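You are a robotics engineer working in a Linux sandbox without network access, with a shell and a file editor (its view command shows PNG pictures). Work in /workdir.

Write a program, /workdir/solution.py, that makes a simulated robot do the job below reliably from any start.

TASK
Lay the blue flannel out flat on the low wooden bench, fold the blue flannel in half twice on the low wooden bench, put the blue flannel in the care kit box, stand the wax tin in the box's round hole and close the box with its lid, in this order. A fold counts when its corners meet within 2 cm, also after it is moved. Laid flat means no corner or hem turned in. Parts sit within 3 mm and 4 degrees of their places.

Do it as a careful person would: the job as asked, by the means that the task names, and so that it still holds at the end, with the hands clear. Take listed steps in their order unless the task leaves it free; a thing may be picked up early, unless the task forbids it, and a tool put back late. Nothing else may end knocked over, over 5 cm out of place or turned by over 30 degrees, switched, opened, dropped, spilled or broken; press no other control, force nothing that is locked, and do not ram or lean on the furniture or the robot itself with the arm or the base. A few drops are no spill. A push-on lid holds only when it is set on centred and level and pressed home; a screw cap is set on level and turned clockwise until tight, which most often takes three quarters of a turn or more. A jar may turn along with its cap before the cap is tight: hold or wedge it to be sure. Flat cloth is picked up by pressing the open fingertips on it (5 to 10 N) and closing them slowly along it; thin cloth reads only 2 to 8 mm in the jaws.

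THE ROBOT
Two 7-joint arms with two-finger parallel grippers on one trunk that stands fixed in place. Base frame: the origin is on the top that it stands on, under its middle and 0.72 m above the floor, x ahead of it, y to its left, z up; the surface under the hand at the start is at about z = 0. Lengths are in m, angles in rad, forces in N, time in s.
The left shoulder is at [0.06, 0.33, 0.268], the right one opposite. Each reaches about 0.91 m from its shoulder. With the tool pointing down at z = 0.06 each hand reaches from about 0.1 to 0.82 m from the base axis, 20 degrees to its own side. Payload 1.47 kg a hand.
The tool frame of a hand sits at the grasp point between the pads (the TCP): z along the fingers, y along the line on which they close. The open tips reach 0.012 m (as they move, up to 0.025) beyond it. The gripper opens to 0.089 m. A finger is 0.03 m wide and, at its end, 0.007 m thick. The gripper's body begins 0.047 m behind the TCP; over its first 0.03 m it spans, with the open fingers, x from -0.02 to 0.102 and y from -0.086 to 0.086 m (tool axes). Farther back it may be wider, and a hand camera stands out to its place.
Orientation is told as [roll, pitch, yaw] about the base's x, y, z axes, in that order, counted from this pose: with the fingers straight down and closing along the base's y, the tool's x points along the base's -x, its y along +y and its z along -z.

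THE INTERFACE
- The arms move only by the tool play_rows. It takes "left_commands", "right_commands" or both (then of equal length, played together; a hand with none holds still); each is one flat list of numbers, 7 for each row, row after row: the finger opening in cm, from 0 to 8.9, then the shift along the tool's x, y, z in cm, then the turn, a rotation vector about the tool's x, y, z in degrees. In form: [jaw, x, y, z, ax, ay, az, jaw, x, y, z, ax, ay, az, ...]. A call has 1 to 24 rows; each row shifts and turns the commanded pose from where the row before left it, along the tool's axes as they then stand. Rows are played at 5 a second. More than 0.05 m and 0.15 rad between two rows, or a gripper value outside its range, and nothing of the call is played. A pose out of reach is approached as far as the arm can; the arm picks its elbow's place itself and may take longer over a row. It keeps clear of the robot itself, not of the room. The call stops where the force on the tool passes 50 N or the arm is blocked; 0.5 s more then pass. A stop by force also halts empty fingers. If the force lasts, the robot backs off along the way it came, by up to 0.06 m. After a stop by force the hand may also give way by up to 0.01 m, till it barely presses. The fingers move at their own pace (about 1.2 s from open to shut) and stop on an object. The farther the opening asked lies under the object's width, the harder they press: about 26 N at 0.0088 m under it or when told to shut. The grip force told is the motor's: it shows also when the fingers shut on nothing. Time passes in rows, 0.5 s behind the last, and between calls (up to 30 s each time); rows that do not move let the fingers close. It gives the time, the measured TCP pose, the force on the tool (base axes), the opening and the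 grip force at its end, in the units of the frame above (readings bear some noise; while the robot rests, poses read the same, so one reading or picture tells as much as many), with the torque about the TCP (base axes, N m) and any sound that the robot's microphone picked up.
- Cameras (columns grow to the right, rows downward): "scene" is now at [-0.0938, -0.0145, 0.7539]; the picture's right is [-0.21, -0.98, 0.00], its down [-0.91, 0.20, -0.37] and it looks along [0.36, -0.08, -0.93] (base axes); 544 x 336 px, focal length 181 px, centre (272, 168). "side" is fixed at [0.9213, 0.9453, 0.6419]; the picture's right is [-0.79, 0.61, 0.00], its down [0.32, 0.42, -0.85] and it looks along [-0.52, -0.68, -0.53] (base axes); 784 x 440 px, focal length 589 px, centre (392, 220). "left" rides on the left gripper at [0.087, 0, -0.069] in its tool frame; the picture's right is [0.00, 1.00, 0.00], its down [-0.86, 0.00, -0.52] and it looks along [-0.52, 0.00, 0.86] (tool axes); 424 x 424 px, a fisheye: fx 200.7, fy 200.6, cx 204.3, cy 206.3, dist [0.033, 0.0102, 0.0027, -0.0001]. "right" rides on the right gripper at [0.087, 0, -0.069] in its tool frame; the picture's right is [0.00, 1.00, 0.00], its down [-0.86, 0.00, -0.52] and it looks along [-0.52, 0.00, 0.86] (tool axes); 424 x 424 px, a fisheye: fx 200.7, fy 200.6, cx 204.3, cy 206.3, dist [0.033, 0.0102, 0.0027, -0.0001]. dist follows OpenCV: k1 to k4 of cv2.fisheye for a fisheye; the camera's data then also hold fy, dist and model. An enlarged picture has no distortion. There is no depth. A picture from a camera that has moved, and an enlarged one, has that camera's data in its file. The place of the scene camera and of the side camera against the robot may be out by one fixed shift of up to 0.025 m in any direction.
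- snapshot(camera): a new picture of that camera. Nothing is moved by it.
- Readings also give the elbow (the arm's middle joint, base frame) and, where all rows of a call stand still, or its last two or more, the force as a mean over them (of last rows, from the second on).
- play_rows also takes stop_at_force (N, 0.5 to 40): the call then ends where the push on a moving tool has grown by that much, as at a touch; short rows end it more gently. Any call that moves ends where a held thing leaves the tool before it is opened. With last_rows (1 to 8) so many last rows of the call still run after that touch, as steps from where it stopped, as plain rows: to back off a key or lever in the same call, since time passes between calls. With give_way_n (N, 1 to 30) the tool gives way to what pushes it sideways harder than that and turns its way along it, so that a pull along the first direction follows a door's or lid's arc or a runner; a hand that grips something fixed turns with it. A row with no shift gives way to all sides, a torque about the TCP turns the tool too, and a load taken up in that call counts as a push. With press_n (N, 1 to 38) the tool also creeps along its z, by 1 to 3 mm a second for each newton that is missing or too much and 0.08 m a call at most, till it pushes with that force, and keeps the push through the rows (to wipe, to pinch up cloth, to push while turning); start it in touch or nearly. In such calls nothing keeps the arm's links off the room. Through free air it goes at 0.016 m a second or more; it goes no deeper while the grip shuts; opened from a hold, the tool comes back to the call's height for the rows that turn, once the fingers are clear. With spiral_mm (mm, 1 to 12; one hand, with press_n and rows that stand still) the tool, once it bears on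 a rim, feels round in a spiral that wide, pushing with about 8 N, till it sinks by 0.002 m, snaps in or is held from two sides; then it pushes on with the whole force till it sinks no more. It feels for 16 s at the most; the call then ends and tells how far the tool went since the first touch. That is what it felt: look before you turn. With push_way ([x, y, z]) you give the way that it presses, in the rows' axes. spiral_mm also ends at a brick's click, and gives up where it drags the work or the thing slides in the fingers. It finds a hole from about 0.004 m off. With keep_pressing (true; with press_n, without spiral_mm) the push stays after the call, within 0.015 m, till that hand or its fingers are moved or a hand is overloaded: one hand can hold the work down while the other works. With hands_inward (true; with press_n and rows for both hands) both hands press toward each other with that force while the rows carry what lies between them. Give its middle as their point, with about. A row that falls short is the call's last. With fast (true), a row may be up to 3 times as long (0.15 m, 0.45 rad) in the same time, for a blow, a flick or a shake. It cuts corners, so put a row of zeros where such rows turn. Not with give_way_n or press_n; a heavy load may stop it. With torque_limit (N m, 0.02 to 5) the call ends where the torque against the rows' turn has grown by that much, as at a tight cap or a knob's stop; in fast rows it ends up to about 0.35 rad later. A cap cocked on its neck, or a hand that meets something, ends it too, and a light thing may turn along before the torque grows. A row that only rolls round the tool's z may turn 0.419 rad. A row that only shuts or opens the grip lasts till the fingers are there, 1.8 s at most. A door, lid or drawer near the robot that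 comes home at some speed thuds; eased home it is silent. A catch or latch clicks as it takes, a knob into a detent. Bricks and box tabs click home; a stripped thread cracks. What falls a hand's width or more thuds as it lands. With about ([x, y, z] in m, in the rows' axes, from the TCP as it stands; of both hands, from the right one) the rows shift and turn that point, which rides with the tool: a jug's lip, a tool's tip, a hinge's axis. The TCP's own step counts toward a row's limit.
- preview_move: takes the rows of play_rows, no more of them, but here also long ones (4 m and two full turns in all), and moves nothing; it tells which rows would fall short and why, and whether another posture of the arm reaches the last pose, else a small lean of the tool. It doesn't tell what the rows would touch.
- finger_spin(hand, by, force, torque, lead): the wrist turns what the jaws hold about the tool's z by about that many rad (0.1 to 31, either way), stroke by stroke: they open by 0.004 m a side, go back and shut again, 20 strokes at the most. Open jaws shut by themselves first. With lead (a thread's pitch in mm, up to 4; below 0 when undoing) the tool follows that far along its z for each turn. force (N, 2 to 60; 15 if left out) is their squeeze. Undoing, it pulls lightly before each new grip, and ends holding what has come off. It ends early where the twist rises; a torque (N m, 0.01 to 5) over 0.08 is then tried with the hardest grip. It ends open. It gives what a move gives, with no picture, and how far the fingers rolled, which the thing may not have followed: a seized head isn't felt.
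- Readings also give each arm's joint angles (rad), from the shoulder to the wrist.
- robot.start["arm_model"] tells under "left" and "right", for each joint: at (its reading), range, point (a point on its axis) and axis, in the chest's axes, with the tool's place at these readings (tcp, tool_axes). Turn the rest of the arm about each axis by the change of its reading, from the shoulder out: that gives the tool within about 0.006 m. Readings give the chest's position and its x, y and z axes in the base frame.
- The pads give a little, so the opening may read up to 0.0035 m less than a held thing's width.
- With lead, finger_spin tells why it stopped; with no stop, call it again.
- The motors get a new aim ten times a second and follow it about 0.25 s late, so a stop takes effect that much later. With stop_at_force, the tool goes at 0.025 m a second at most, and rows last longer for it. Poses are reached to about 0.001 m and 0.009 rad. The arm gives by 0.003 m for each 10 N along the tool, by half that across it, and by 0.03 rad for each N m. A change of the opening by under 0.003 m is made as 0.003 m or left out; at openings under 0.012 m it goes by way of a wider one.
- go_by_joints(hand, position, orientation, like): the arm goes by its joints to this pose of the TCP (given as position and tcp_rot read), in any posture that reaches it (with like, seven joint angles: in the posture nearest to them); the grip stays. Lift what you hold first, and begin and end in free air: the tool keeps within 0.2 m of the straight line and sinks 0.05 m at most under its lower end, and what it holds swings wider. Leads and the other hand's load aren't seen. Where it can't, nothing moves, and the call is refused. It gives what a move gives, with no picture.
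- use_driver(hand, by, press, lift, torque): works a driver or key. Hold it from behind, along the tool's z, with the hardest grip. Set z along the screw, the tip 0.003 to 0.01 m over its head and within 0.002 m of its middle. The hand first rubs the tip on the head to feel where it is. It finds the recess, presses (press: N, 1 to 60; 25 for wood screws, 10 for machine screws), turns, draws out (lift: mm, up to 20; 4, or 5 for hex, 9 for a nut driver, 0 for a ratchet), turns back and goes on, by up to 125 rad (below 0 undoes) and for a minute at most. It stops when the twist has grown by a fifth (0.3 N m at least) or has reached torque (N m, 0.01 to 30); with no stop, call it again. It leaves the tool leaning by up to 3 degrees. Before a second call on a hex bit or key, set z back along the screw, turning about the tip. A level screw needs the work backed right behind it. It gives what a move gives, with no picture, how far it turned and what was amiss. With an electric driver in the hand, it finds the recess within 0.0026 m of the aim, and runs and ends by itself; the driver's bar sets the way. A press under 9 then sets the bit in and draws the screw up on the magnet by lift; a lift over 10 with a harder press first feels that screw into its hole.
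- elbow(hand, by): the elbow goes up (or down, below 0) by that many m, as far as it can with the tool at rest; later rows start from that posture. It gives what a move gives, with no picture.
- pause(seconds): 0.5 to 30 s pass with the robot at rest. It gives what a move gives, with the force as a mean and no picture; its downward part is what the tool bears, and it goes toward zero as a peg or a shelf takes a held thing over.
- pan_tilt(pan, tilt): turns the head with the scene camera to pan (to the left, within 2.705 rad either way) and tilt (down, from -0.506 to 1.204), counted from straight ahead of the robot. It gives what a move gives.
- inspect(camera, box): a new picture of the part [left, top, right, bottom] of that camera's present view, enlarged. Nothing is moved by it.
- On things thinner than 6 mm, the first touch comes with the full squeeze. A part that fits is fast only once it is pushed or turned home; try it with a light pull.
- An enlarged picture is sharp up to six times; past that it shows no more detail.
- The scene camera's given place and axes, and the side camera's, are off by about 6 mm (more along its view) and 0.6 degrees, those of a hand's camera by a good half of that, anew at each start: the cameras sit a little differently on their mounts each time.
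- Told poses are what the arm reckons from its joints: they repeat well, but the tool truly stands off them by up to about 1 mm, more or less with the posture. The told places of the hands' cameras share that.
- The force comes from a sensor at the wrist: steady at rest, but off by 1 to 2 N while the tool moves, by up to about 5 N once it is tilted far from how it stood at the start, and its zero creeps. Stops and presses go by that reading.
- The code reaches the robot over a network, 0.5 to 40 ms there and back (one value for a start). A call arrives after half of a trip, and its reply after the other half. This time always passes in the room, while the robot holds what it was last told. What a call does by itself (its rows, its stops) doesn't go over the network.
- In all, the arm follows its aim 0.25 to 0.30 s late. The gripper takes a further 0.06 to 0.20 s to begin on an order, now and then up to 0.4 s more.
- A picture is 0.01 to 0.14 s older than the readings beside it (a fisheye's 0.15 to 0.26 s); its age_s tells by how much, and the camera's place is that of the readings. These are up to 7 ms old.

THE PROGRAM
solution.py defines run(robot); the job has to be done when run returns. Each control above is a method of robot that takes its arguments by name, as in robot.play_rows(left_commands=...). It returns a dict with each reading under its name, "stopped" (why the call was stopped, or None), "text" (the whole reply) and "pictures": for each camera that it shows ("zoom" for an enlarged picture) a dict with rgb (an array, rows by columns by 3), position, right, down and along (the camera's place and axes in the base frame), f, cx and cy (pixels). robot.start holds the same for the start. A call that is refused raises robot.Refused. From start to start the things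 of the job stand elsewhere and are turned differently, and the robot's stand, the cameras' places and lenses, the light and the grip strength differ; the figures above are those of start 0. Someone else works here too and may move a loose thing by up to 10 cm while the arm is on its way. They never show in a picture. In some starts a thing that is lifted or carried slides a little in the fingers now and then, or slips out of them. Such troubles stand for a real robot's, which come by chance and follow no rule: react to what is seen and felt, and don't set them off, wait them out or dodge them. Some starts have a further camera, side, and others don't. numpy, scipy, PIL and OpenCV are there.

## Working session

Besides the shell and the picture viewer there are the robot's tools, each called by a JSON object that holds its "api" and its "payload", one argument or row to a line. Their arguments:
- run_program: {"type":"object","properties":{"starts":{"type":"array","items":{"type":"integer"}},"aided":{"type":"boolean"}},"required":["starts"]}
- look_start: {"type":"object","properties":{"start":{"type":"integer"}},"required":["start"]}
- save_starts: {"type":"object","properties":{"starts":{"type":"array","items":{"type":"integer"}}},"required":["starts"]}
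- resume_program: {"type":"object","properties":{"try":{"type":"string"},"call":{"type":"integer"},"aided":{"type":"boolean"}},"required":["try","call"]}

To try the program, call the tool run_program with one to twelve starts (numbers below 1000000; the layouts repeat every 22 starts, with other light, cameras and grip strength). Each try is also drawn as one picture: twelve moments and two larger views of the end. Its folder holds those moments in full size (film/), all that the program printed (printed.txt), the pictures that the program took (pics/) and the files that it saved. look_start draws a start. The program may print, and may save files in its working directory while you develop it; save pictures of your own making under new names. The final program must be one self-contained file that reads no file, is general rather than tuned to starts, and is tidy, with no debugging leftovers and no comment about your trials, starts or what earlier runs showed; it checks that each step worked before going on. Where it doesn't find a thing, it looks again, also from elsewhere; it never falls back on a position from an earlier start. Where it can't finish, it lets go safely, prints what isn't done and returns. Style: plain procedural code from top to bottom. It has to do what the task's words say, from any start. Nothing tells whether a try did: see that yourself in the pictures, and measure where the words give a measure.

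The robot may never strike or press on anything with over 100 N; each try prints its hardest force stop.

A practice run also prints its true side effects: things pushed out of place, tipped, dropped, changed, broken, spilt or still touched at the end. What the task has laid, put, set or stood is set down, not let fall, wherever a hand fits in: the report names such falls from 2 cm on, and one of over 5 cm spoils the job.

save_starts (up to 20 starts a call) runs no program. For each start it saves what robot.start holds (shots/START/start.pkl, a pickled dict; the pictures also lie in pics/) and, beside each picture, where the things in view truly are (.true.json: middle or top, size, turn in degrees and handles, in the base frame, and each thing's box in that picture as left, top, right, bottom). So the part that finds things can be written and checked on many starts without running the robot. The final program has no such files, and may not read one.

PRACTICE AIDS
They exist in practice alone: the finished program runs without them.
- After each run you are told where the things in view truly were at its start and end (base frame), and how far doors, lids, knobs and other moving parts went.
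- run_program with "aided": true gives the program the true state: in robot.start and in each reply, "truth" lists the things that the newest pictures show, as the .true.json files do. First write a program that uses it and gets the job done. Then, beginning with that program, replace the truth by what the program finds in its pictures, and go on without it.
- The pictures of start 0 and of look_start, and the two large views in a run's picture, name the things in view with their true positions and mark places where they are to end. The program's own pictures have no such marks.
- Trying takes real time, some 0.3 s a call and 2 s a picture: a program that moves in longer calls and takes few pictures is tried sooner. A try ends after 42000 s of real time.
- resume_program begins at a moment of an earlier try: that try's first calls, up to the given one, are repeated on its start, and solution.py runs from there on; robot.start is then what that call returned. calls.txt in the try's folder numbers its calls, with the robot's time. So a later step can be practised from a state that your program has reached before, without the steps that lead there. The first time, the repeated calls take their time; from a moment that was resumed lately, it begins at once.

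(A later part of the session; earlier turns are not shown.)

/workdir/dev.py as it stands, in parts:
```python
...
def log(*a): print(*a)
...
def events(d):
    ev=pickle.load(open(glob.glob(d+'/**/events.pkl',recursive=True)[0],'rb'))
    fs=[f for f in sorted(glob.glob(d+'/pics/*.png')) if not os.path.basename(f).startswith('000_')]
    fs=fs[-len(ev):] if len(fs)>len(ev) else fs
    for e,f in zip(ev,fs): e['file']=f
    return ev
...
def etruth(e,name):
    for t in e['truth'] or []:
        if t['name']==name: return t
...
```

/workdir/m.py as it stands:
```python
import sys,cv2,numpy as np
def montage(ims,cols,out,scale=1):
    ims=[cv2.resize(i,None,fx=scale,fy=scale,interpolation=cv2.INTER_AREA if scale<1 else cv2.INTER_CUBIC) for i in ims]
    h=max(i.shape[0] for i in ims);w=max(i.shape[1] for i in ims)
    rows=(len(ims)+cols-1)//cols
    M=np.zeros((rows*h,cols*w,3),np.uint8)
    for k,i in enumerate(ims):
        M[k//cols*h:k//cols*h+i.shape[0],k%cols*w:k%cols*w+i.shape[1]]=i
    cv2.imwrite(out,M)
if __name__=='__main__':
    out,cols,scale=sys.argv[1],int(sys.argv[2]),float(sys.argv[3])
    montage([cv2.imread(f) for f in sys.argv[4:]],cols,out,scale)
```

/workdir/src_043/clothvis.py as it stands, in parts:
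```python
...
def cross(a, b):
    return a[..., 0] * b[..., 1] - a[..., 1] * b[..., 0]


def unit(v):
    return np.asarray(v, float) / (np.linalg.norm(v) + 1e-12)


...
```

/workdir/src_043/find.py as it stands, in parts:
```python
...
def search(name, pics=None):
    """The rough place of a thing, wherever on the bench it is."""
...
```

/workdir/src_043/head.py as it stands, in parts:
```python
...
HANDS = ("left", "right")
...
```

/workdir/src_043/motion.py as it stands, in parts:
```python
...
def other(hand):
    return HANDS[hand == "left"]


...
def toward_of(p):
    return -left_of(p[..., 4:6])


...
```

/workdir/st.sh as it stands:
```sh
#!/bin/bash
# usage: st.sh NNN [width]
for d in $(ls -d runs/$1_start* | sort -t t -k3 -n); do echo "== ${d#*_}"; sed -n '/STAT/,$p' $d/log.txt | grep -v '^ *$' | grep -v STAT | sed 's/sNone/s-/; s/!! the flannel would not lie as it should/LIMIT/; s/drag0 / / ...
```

```bash
cd /workdir && cat > g3.py <<'E'
"""second-fold gathers: protrusion of the lower layer at the hem vs bite"""
exec(open('/workdir/dev.py').read())
import re,ast
for r in sys.argv[1:]:
 for d in sorted(glob.glob(f'runs/{r}_start*'),key=lambda d:int(d.split('start')[1])):
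    oc=None; ev=events(d); rows=[]; L=open(d+'/log.txt').read().split('\n'); flat=None; way1=None
    st=open(d+'/log.txt').read().split('STAT')[-1]; ins=re.findall(r'in(\d+) p(\d+)',st); n=0; g={}
    for i,l in enumerate(L):
        m=re.search(r'seen (\w+) true (\[\[.*\]\])',l)
        if m:
            oc=np.array(ast.literal_eval(m[2])) if m[1]=='1' else None; g={}
        m=re.match(r'\[ *([\d.]+) +\d+\] gathered (\w+) \[([^\]]*)\] F (\[.*?\]) w ([\d.]+) ([\d.]+)',l)
        if m and oc is not None:
            g[m[2]]=(np.array(m[3].split(),float),float(m[5]),float(m[6]))
            if m[2]=='left': continue
            mid=oc[:,:2].mean(0); hem=min(HANDS,key=lambda h:np.linalg.norm(g[h][0][:2]-mid)); p=g[hem][0]; ac=unit(p[:2]-g[other(hem)][0][:2])
            t=float(m[1]); e=[e for e in ev if e['tag']=='gathered' and abs(e['clock']-t)<.5][0]; o2=np.array(etruth(e,'blue flannel')['own_corners'])
            side=np.sign(cross(ac,oc[:,:2]-p[:2])); lo=[min(np.flatnonzero(side==s),key=lambda k:oc[k,2]) for s in (1,-1)]; up=[max(np.flatnonzero(side==s),key=lambda k:oc[k,2]) for s in (1,-1)]
            lat=(oc[:,:2]-p[:2])@ac*1000; s0=np.abs(cross(ac,oc[:,:2]-p[:2]))*1000; s1=np.abs(cross(ac,o2[:,:2]-p[:2]))*1000
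            after=''; res=''
            for l2 in L[i+1:i+14]:
                if 'twist' in l2: break
                m2=re.search(r'bite %s .* w ([\d.]+)'%hem,l2)
                if m2: after='%.1f'%(1000*float(m2[1]))
                m2=re.search(r'fold landed true (\[\[.*\]\])',l2)
                if m2: q=np.array(ast.literal_eval(m2[1])); res='%.0f'%(1000*np.linalg.norm(q[:,None]-q[None],axis=-1).max())
            print(d[5:8],d[14:].rjust(2),hem[0],('in%s p%s'%ins[n] if n<len(ins) else '').ljust(8),'w%4.1f'%(g[hem][1]*1000),('>'+after).ljust(5),res.rjust(3),'z%4.1f'%(p[2]*1000),'lo',lo[0],lo[1],'lat lo %2.0f %2.0f up %2.0f %2.0f'%(*lat[lo],*lat[up]),'| s0 lo %3.0f %3.0f up %3.0f %3.0f'%(*s0[lo],*s0[up]),'| drawn lo %2.0f %2.0f up %2.0f %2.0f'%(*(s0-s1)[lo],*(s0-s1)[up]),'lean %.2f %.2f'%(toward_of(p)@ac,cross(ac,toward_of(p)))); n+=1
E
python3 g3.py 038 039 040 043
```

```text
038  4 l          w12.5 >         z 2.6 lo 0 1 lat lo  4 -3 up  5 -3 | s0 lo 146 151 up 148 151 | drawn lo 28 26 up 27 26 lean 0.00 -0.00
038  4 l          w 4.9 >6.4   31 z 2.5 lo 0 1 lat lo  5 -2 up  6 -2 | s0 lo 146 151 up 149 151 | drawn lo 39 31 up 38 31 lean 0.01 -0.00
038 12 l          w 4.0 >2.3   28 z 2.0 lo 0 1 lat lo -0  1 up  1  3 | s0 lo 149 145 up 150 146 | drawn lo 27 27 up 33 28 lean 0.01 -0.00
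038 13 l          w 4.4 >         z 2.4 lo 0 1 lat lo -4 -3 up -4  3 | s0 lo 151 146 up 151 146 | drawn lo 19 13 up 19 15 lean 0.00 -0.01
038 13 l          w 4.4 >2.3   15 z 2.5 lo 0 1 lat lo -6 -3 up -6  3 | s0 lo 151 146 up 151 146 | drawn lo 34 30 up 34 30 lean 0.00 -0.00
038 14 l          w12.5 >         z 2.7 lo 0 1 lat lo  3 -8 up  1 -3 | s0 lo 146 152 up 147 149 | drawn lo 28 28 up 28 29 lean 0.00 0.00
038 14 l          w 4.9 >4.6   28 z 2.4 lo 0 1 lat lo  3 -6 up  1 -2 | s0 lo 147 151 up 148 148 | drawn lo 38 25 up 41 30 lean 0.00 -0.00
038 18 l          w 4.7 >0.0   55 z 2.1 lo 0 1 lat lo -3 -1 up -3  4 | s0 lo 152 147 up 147 147 | drawn lo 29 28 up 32 29 lean -0.00 0.00
038 19 l          w 4.4 >4.4   20 z 2.4 lo 0 1 lat lo -2 -3 up -4 -3 | s0 lo 149 150 up 142 150 | drawn lo 17 17 up 18 17 lean -0.00 -0.00
038 20 l          w 3.9 >10.1  16 z 2.5 lo 3 0 lat lo -5  1 up  1  3 | s0 lo 150 149 up 145 146 | drawn lo 31 32 up 30 31 lean -0.00 -0.01
038 21 l          w 3.2 >         z 2.1 lo 0 1 lat lo -2 -2 up  1 -2 | s0 lo 149 147 up 150 147 | drawn lo 16 16 up 19 16 lean -0.00 -0.00
038 21 l          w 4.8 >4.3   11 z 2.1 lo 0 1 lat lo -2 -1 up  1 -1 | s0 lo 150 146 up 151 146 | drawn lo 39 29 up 43 29 lean 0.00 0.00
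039  2 l          w 5.3 >9.5   10 z 2.6 lo 0 1 lat lo  2 -4 up  2 -2 | s0 lo 146 148 up 148 151 | drawn lo 15 16 up 16 17 lean -0.00 0.00
039  3 l          w 2.9 >         z 2.4 lo 2 3 lat lo -7  1 up -8  4 | s0 lo 147 150 up 146 146 | drawn lo 12 13 up 16 15 lean -0.00 -0.00
039  3 l          w 3.6 >3.6   42 z 2.4 lo 2 3 lat lo -6  1 up -6  4 | s0 lo 146 151 up 146 147 | drawn lo 27 31 up 32 31 lean -0.00 -0.00
039  6 l          w 2.5 >         z 2.2 lo 0 1 lat lo -1 -3 up  1  1 | s0 lo 148 147 up 149 149 | drawn lo  7 18 up 18 18 lean 0.00 -0.01
039  6 l          w 4.0 >4.0   35 z 2.2 lo 0 1 lat lo  3 -4 up  5 -0 | s0 lo 149 146 up 150 148 | drawn lo 25 38 up 34 38 lean 0.01 0.00
039  9 l          w 5.2 >4.3   12 z 3.0 lo 0 1 lat lo  3 -2 up  2  1 | s0 lo 149 146 up 149 148 | drawn lo 15 16 up 16 16 lean 0.01 -0.01
039 10 l          w 4.4 >11.2   8 z 2.2 lo 0 1 lat lo -1 -10 up  0 -10 | s0 lo 147 150 up 149 150 | drawn lo 16 18 up 17 18 lean 0.00 -0.00
039 13 l          w 4.4 >4.0   12 z 2.4 lo 0 1 lat lo  2 -4 up  2 -4 | s0 lo 150 145 up 150 145 | drawn lo 18 14 up 19 14 lean 0.00 -0.01
039 16 l          w 4.5 >11.1  21 z 2.5 lo 0 1 lat lo  0 -1 up -6 -1 | s0 lo 148 151 up 139 149 | drawn lo 16 18 up 17 18 lean 0.00 -0.01
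039 17 l          w 2.3 >         z 2.4 lo 2 3 lat lo -3 -1 up -4  1 | s0 lo 146 149 up 148 146 | drawn lo 15 17 up 17 17 lean 0.00 0.00
039 17 l          w 4.3 >4.3   32 z 2.6 lo 2 3 lat lo -2 -2 up -4 -0 | s0 lo 146 150 up 148 146 | drawn lo 29 23 up 33 33 lean 0.00 -0.01
039 18 l          w 2.8 >         z 1.9 lo 0 1 lat lo -1 -8 up -1 -5 | s0 lo 147 149 up 147 150 | drawn lo  8  7 up 16 18 lean -0.00 0.00
039 18 l          w 4.0 >4.0   78 z 2.6 lo 0 1 lat lo -0 -5 up -0 -2 | s0 lo 147 149 up 147 150 | drawn lo 29 25 up 51 34 lean 0.01 -0.01
039 19 l          w 3.2 >         z 2.0 lo 0 1 lat lo  1 -8 up  2 -8 | s0 lo 146 148 up 147 148 | drawn lo 15 18 up 16 18 lean 0.00 0.00
039 19 l          w 4.8 >4.0    9 z 2.7 lo 0 1 lat lo  2 -8 up  3 -8 | s0 lo 146 148 up 147 148 | drawn lo 29 40 up 31 40 lean 0.00 -0.01
039 21 l          w 3.2 >         z 2.1 lo 0 1 lat lo -1 -5 up -2 -5 | s0 lo 148 147 up 148 147 | drawn lo 17 18 up 17 18 lean 0.00 -0.01
039 21 l          w12.0 >         z 2.6 lo 0 1 lat lo -1 -5 up -1 -5 | s0 lo 148 148 up 147 148 | drawn lo 28 26 up 29 26 lean 0.00 -0.00
039 21 l          w 3.6 >4.0   12 z 2.2 lo 0 1 lat lo -1 -5 up -1 -5 | s0 lo 149 147 up 148 147 | drawn lo 18 16 up 18 16 lean 0.00 0.01
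040  2 l in10 p7  w 3.5 >10.5  11 z 2.8 lo 0 1 lat lo  9  4 up 10  4 | s0 lo 146 149 up 149 149 | drawn lo 15 18 up 18 18 lean 0.01 -0.00
040  3 r in10 p7  w 5.3 >4.8   31 z 2.4 lo 2 3 lat lo  1  9 up -0 11 | s0 lo 146 147 up 147 146 | drawn lo 15 16 up 16 15 lean -0.00 -0.00
040  9 r in10 p7  w 2.9 >         z 2.2 lo 2 3 lat lo  6  3 up  7  6 | s0 lo 147 149 up 148 148 | drawn lo 17 18 up 18 18 lean -0.00 0.01
040  9 r in10 p11 w 2.9 >         z 2.1 lo 2 3 lat lo  9  2 up 10  6 | s0 lo 145 151 up 146 151 | drawn lo 15 20 up 16 21 lean -0.00 -0.01
040  9 r in15 p14 w 3.2 >2.9   67 z 1.9 lo 2 3 lat lo 13  5 up 14  9 | s0 lo 144 152 up 145 152 | drawn lo 14 22 up 15 22 lean -0.00 -0.01
040 10 l in3 p11  w 6.0 >4.4   13 z 2.0 lo 0 1 lat lo  1  2 up  1  1 | s0 lo 148 145 up 147 149 | drawn lo 16 14 up 17 16 lean 0.01 0.00
040 15 l in3 p11  w 2.8 >         z 2.1 lo 0 1 lat lo  3  0 up -0  5 | s0 lo 147 148 up 139 148 | drawn lo 15 16 up 19 17 lean 0.00 0.00
040 15 l in10 p11 w 4.8 >4.8   23 z 2.2 lo 0 1 lat lo 10  7 up  7 11 | s0 lo 146 149 up 139 148 | drawn lo 15 17 up 18 17 lean 0.00 -0.00
040 17 l in10 p11 w 3.3 >2.6   98 z 2.6 lo 2 3 lat lo  3  6 up  1  8 | s0 lo 147 149 up 150 145 | drawn lo 17 16 up 21 16 lean -0.00 -0.00
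040 18 r in10 p11 w 3.7 >3.7   19 z 2.8 lo 2 3 lat lo  8  3 up  7  6 | s0 lo 146 150 up 146 148 | drawn lo 16 19 up 17 21 lean 0.01 -0.00
040 19 l in10 p11 w 4.0 >4.4   13 z 2.1 lo 0 1 lat lo 10  2 up 11  2 | s0 lo 149 147 up 147 147 | drawn lo 17 17 up 17 17 lean 0.00 -0.00
040 21 r in10 p11 w 2.9 >         z 1.6 lo 2 3 lat lo  5  1 up  3  5 | s0 lo 145 150 up 146 148 | drawn lo 15 19 up 17 20 lean 0.01 -0.00
040 21 r in15 p14 w 3.2 >2.9   17 z 1.6 lo 2 3 lat lo 12  4 up 10  8 | s0 lo 143 153 up 144 150 | drawn lo 12 23 up 14 22 lean -0.00 0.00
043  3 l in10 p11 w 2.9 >         z 2.3 lo 0 1 lat lo  8  7 up 10  8 | s0 lo 150 148 up 149 145 | drawn lo 10  7 up 20 14 lean 0.00 -0.00
043  3 l in15 p14 w 2.9 >         z 2.2 lo 0 1 lat lo 15 12 up 16 13 | s0 lo 151 147 up 149 144 | drawn lo 18 12 up 24 17 lean 0.01 -0.00
043  3 l in10 p14 w 2.9 >         z 1.9 lo 0 1 lat lo  9  8 up 11  9 | s0 lo 151 147 up 150 144 | drawn lo 18 13 up 24 15 lean 0.00 -0.00
043  3 l in3 p14  w 4.0 >2.4   86 z 2.1 lo 0 1 lat lo  4  0 up  5  1 | s0 lo 151 147 up 150 144 | drawn lo 19 15 up 23 17 lean 0.01 0.00
043  4 l in10 p11 w 4.3 >4.1   17 z 2.4 lo 0 1 lat lo  6  3 up  6  8 | s0 lo 149 148 up 147 148 | drawn lo 17 17 up 18 16 lean -0.00 -0.01
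043  8 l in10 p11 w 4.0 >3.6   24 z 2.2 lo 0 1 lat lo  8  4 up  8  9 | s0 lo 148 146 up 148 148 | drawn lo 16 17 up 17 17 lean 0.00 0.00
043 10 l in10 p11 w 4.8 >10.0  18 z 2.2 lo 0 1 lat lo  9  8 up 11  6 | s0 lo 148 148 up 148 148 | drawn lo 16 16 up 17 16 lean 0.01 -0.00
043 13 l in10 p11 w 4.8 >4.4   13 z 2.5 lo 0 1 lat lo  9  1 up 10  4 | s0 lo 150 145 up 148 146 | drawn lo 17 15 up 19 14 lean 0.01 -0.00
043 15 l in10 p11 w 4.8 >3.7   15 z 2.0 lo 0 1 lat lo 11  2 up 13  9 | s0 lo 148 146 up 148 149 | drawn lo 15 15 up 17 16 lean 0.00 0.00
043 16 r in10 p11 w 3.9 >2.7   65 z 2.4 lo 2 3 lat lo  7  7 up 11  8 | s0 lo 147 147 up 146 149 | drawn lo 14 18 up 16 20 lean 0.00 -0.01
043 19 l in10 p11 w 4.0 >4.8   13 z 2.2 lo 0 1 lat lo  6  1 up  7  5 | s0 lo 150 145 up 149 146 | drawn lo 19 16 up 19 16 lean 0.01 0.00
043 20 l in10 p11 w 3.1 >         z 2.4 lo 0 1 lat lo  7  4 up  4  7 | s0 lo 150 147 up 143 146 | drawn lo 19 17 up 20 17 lean 0.00 -0.01
043 20 l in15 p14 w 3.9 >3.9   17 z 2.3 lo 0 1 lat lo 12 12 up  9 14 | s0 lo 151 146 up 145 144 | drawn lo 19 17 up 19 17 lean 0.01 0.00
```

```bash
cd /workdir && cat > ten.py <<'E'
exec(open('/workdir/dev.py').read())
import re,ast
for r in sys.argv[1:]:
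 for d in sorted(glob.glob(f'runs/{r}_start*'),key=lambda d:int(d.split('start')[1])):
    L=open(d+'/log.txt').read().split('\n')
    for i,l in enumerate(L):
        if 'fold top true' in l:
            b=[x for x in L[i-4:i] if ' bite ' in x][-2:]
            P=[];F=[];W=[]
            for x in b:
                m=re.search(r'bite \w+ \[([^\]]*)\] F (\[.*?\]) w ([\d.]+) ([\d.]+)',x); P.append(np.array(m[1].split(),float)); F.append(np.array(ast.literal_eval(m[2]))); W.append((float(m[3])*1000,float(m[4])))
            a=P[0][:2]-P[1][:2]
            if np.linalg.norm(a)>.2: continue
            g=[np.array(re.search(r'gathered \w+ \[([^\]]*)\]',x)[1].split(),float) for x in L[:i] if 'gathered left' in x or 'gathered right' in x][-2:]
            q=np.array(ast.literal_eval(re.search(r'true (\[\[.*\]\])',[x for x in L[i:] if 'fold landed' in x][0])[1]))
            print(d[5:],'dist %.1f -> %.1f'%(1000*np.linalg.norm(g[0][:2]-g[1][:2]),1000*np.linalg.norm(a)),'tension %.1f %.1f'%(-F[0][:2]@unit(a),F[1][:2]@unit(a)),W,'res %.0f'%(1000*np.linalg.norm(q[:,None]-q[None],axis=-1).max()))
E
python3 ten.py 039 040 043; grep -h "check tin tin" runs/043_*/log.txt | cut -c1-100 | head -24; ./st.sh 043 200 | sed -n '/start16/,/==/p'
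```

```text
039_start2 dist 128.0 -> 131.7 tension 3.2 3.7 [(5.3, 19.9), (3.2, 27.4)] res 10
039_start3 dist 127.1 -> 130.8 tension 0.9 1.2 [(3.6, 27.6), (4.0, 28.0)] res 42
039_start6 dist 124.6 -> 130.5 tension 2.9 3.1 [(4.0, 22.3), (4.5, 23.0)] res 35
039_start9 dist 125.2 -> 129.6 tension 3.9 3.4 [(5.2, 18.7), (2.9, 10.4)] res 12
039_start10 dist 125.7 -> 130.0 tension 1.4 1.6 [(4.0, 8.0), (4.0, 8.7)] res 8
039_start13 dist 126.5 -> 131.0 tension 3.8 4.3 [(4.4, 28.1), (3.6, 27.5)] res 12
039_start16 dist 125.8 -> 130.9 tension 3.5 3.4 [(4.5, 14.9), (3.6, 23.7)] res 21
039_start17 dist 126.8 -> 128.2 tension -0.2 -0.2 [(4.3, 7.2), (4.0, 28.0)] res 32
039_start18 dist 125.4 -> 131.2 tension 2.8 2.5 [(4.0, 28.5), (3.7, 27.7)] res 78
039_start19 dist 125.8 -> 129.9 tension 3.2 4.1 [(4.4, 7.5), (4.8, 17.5)] res 9
039_start21 dist 124.5 -> 128.8 tension 3.8 2.8 [(3.6, 27.6), (4.0, 28.0)] res 12
040_start2 dist 118.8 -> 124.0 tension 3.7 3.7 [(3.5, 27.7), (3.5, 10.4)] res 11
040_start3 dist 122.7 -> 125.6 tension 1.5 2.0 [(4.8, 18.0), (4.8, 28.2)] res 31
040_start9 dist 112.7 -> 119.1 tension 1.1 -0.3 [(4.1000000000000005, 28.0), (2.9, 4.8)] res 67
040_start10 dist 125.8 -> 131.1 tension 2.4 2.3 [(4.8, 28.0), (3.2, 27.5)] res 13
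040_start15 dist 115.5 -> 122.8 tension 2.8 3.1 [(4.8, 27.4), (3.9, 10.6)] res 23
040_start17 dist 117.7 -> 124.0 tension 0.5 0.6 [(2.6, 6.8), (4.3, 6.7)] res 98
040_start18 dist 119.1 -> 124.3 tension 4.5 4.0 [(3.7, 27.3), (3.7, 28.6)] res 19
040_start19 dist 118.1 -> 125.9 tension 3.8 4.3 [(3.6, 27.9), (3.6, 5.9)] res 13
040_start21 dist 112.6 -> 117.1 tension 6.2 5.6 [(4.0, 28.0), (2.9, 27.8)] res 17
043_start3 dist 123.1 -> 131.3 tension 0.6 0.6 [(2.4, 27.7), (3.6, 28.2)] res 86
043_start4 dist 119.0 -> 124.0 tension 3.4 3.2 [(4.3, 27.8), (3.2, 28.2)] res 17
043_start8 dist 117.8 -> 125.5 tension 2.0 2.8 [(3.6, 3.8), (3.2, 21.2)] res 24
043_start10 dist 117.7 -> 122.8 tension 4.1 3.9 [(4.8, 28.2), (3.2, 27.5)] res 18
043_start13 dist 119.9 -> 123.8 tension 3.6 3.8 [(4.4, 27.7), (3.2, 27.7)] res 13
043_start15 dist 116.7 -> 122.0 tension 3.7 3.7 [(4.8, 27.8), (3.7, 27.8)] res 15
043_start16 dist 118.8 -> 124.2 tension 2.6 1.6 [(3.9, 23.9), (2.7, 5.4)] res 65
043_start19 dist 118.7 -> 123.7 tension 3.7 4.7 [(3.6, 28.1), (3.6, 28.2)] res 13
043_start20 dist 109.8 -> 118.9 tension 4.1 3.7 [(3.6, 7.7), (3.6, 27.9)] res 17
[ 280.3  2066] check tin tin share 0.72 err mm [1.5 0.5] deg -0.0 z 0.032 [0. 0.] true [0.126, -0.01
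[ 280.3  2068] check tin tin zoom share 0.91 err mm [ 0.7 -0.3] deg -0.0 z 0.032 [0. 0.] true [0.126
[ 307.0  2162] check tin tin share 1.13 err mm [-0.4  0. ] deg -0.0 z 0.032 [0. 0.] true [0.616, 0.3
[ 307.0  2164] check tin tin zoom share 1.05 err mm [-0.7  0.3] deg -0.0 z 0.032 [0. 0.] true [0.616
[ 378.6  2417] check tin tin share 0.72 err mm [-0.5  1. ] deg -0.0 z 0.032 [0. 0.] true [0.126, -0.
[ 378.6  2418] check tin tin zoom share 0.84 err mm [-1.3  0.7] deg -0.0 z 0.032 [0. 0.] true [0.126
[ 404.0  2486] check tin tin share 1.10 err mm [-1.5  0.9] deg -0.0 z 0.032 [0. 0.] true [0.485, 0.3
[ 404.0  2488] check tin tin zoom share 1.23 err mm [-1.7  0.7] deg -0.0 z 0.032 [0. 0.] true [0.485
[ 406.2  2494] check tin tin share 0.84 err mm [-1.5  0.9] deg -0.0 z 0.032 [0. 0.] true [0.485, 0.3
[ 406.2  2496] check tin tin zoom share 0.94 err mm [-1.7  0.7] deg -0.0 z 0.032 [0. 0.] true [0.485
[ 430.1  2564] check tin tin share 0.88 err mm [-2.1  0.9] deg -0.0 z 0.032 [0. 0.] true [0.615, 0.3
[ 430.1  2565] check tin tin zoom share 0.86 err mm [-2.3  1.2] deg -0.0 z 0.032 [0. 0.] true [0.615
[ 361.0  2326] check tin tin share 0.66 err mm [8. 1.] deg -0.0 z 0.032 [0. 0.] true [0.146, -0.015,
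[ 361.0  2328] check tin tin zoom share 0.90 err mm [-0.3  0.7] deg -0.0 z 0.032 [0. 0.] true [0.146
[ 391.0  2433] check tin tin share 0.99 err mm [-0.9  1.4] deg -0.0 z 0.032 [0. 0.] true [0.614, 0.3
[ 391.0  2435] check tin tin zoom share 1.03 err mm [-1.1  1.1] deg -0.0 z 0.032 [0. 0.] true [0.614
[ 357.0  2241] check tin tin share 0.72 err mm [ 0.5 -1. ] deg -0.0 z 0.032 [0. 0.] true [0.112, -0.
[ 357.0  2243] check tin tin zoom share 0.82 err mm [-0.8 -0.8] deg -0.0 z 0.032 [0. 0.] true [0.112
[ 382.0  2312] check tin tin share 1.03 err mm [ 0.2 -0.1] deg -0.0 z 0.032 [0. 0.] true [0.352, 0.1
[ 382.0  2313] check tin tin zoom share 1.09 err mm [-0.  -0.4] deg -0.0 z 0.032 [0. 0.] true [0.352
[ 384.4  2320] check tin tin share 0.79 err mm [ 0.2 -0.6] deg -0.0 z 0.032 [0. 0.] true [0.352, 0.1
[ 384.4  2322] check tin tin zoom share 0.78 err mm [-0.   0.1] deg -0.0 z 0.032 [0. 0.] true [0.352
[ 410.9  2395] check tin tin share 1.04 err mm [0.2 0.2] deg 0.0 z 0.032 [0. 0.] true [0.58, 0.407, 
[ 410.9  2396] check tin tin zoom share 0.96 err mm [-0.1 -0.1] deg 0.0 z 0.032 [0. 0.] true [0.58, 
== start16
 33s s- a0.25 [ 89 118] o0.25 z54: (l2* r3)drag47 tease l2(24,56):70 
 61s s- a0.33 [ 91 117] o0.33 z45: (l2* r3) (44,60)z1.7 l1.5 
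 91s s- a0.33 [ 94 116] o0.33 z45: (l2* r3) (48,60)z1.7 l0.0 
 126s s- a0.33 [ 93 116] o0.33 z45: (l2* r3) (22,40)z0.6 l2.4 (60,58)z0.6 r3.3 span286 
 197s s- a0.89 D45/24 [246 263 271 288] o0.87 z26: hem0 302 lx:28/rx:60 
 218s s- a0.90 D45/22 [253 267 276 290] o0.89 z17: (l1* r0) (60,60)z1.7 l3.9 (60,60)z1.3 r0.0 (l1* r0) (60,60)z1.3 r1.2 (l1* r0) (60,60)z0.5 r2.4 span262 
 338s s- a0.87 [239 264 280 285] o0.86 z22: hem0 281 lx:77/rx:77 
 358s s- a1.01 D17/8 [282 286 292 296] o0.98 z10: hem1 289 lx:32/r0:32 
 380s s0 a1.02 D2/-6 [291 294 294 295] o1.00 z9: way125 turn-8 tip0.35 l2.7/r2.7 sym-133,-131,130,127 l2.7/r2.7 
 419s s1 a0.52 [5 6] o0.51 z10: hem r way-3 turn-38 tip0.55 
   in10 p11 l3.9/r3.9 sym126,-134,-136,125 l3.9/r2.7 
 461s s- a0.31 [65] o0.30 z31: shake l8.1 LIMIT
== start17
```

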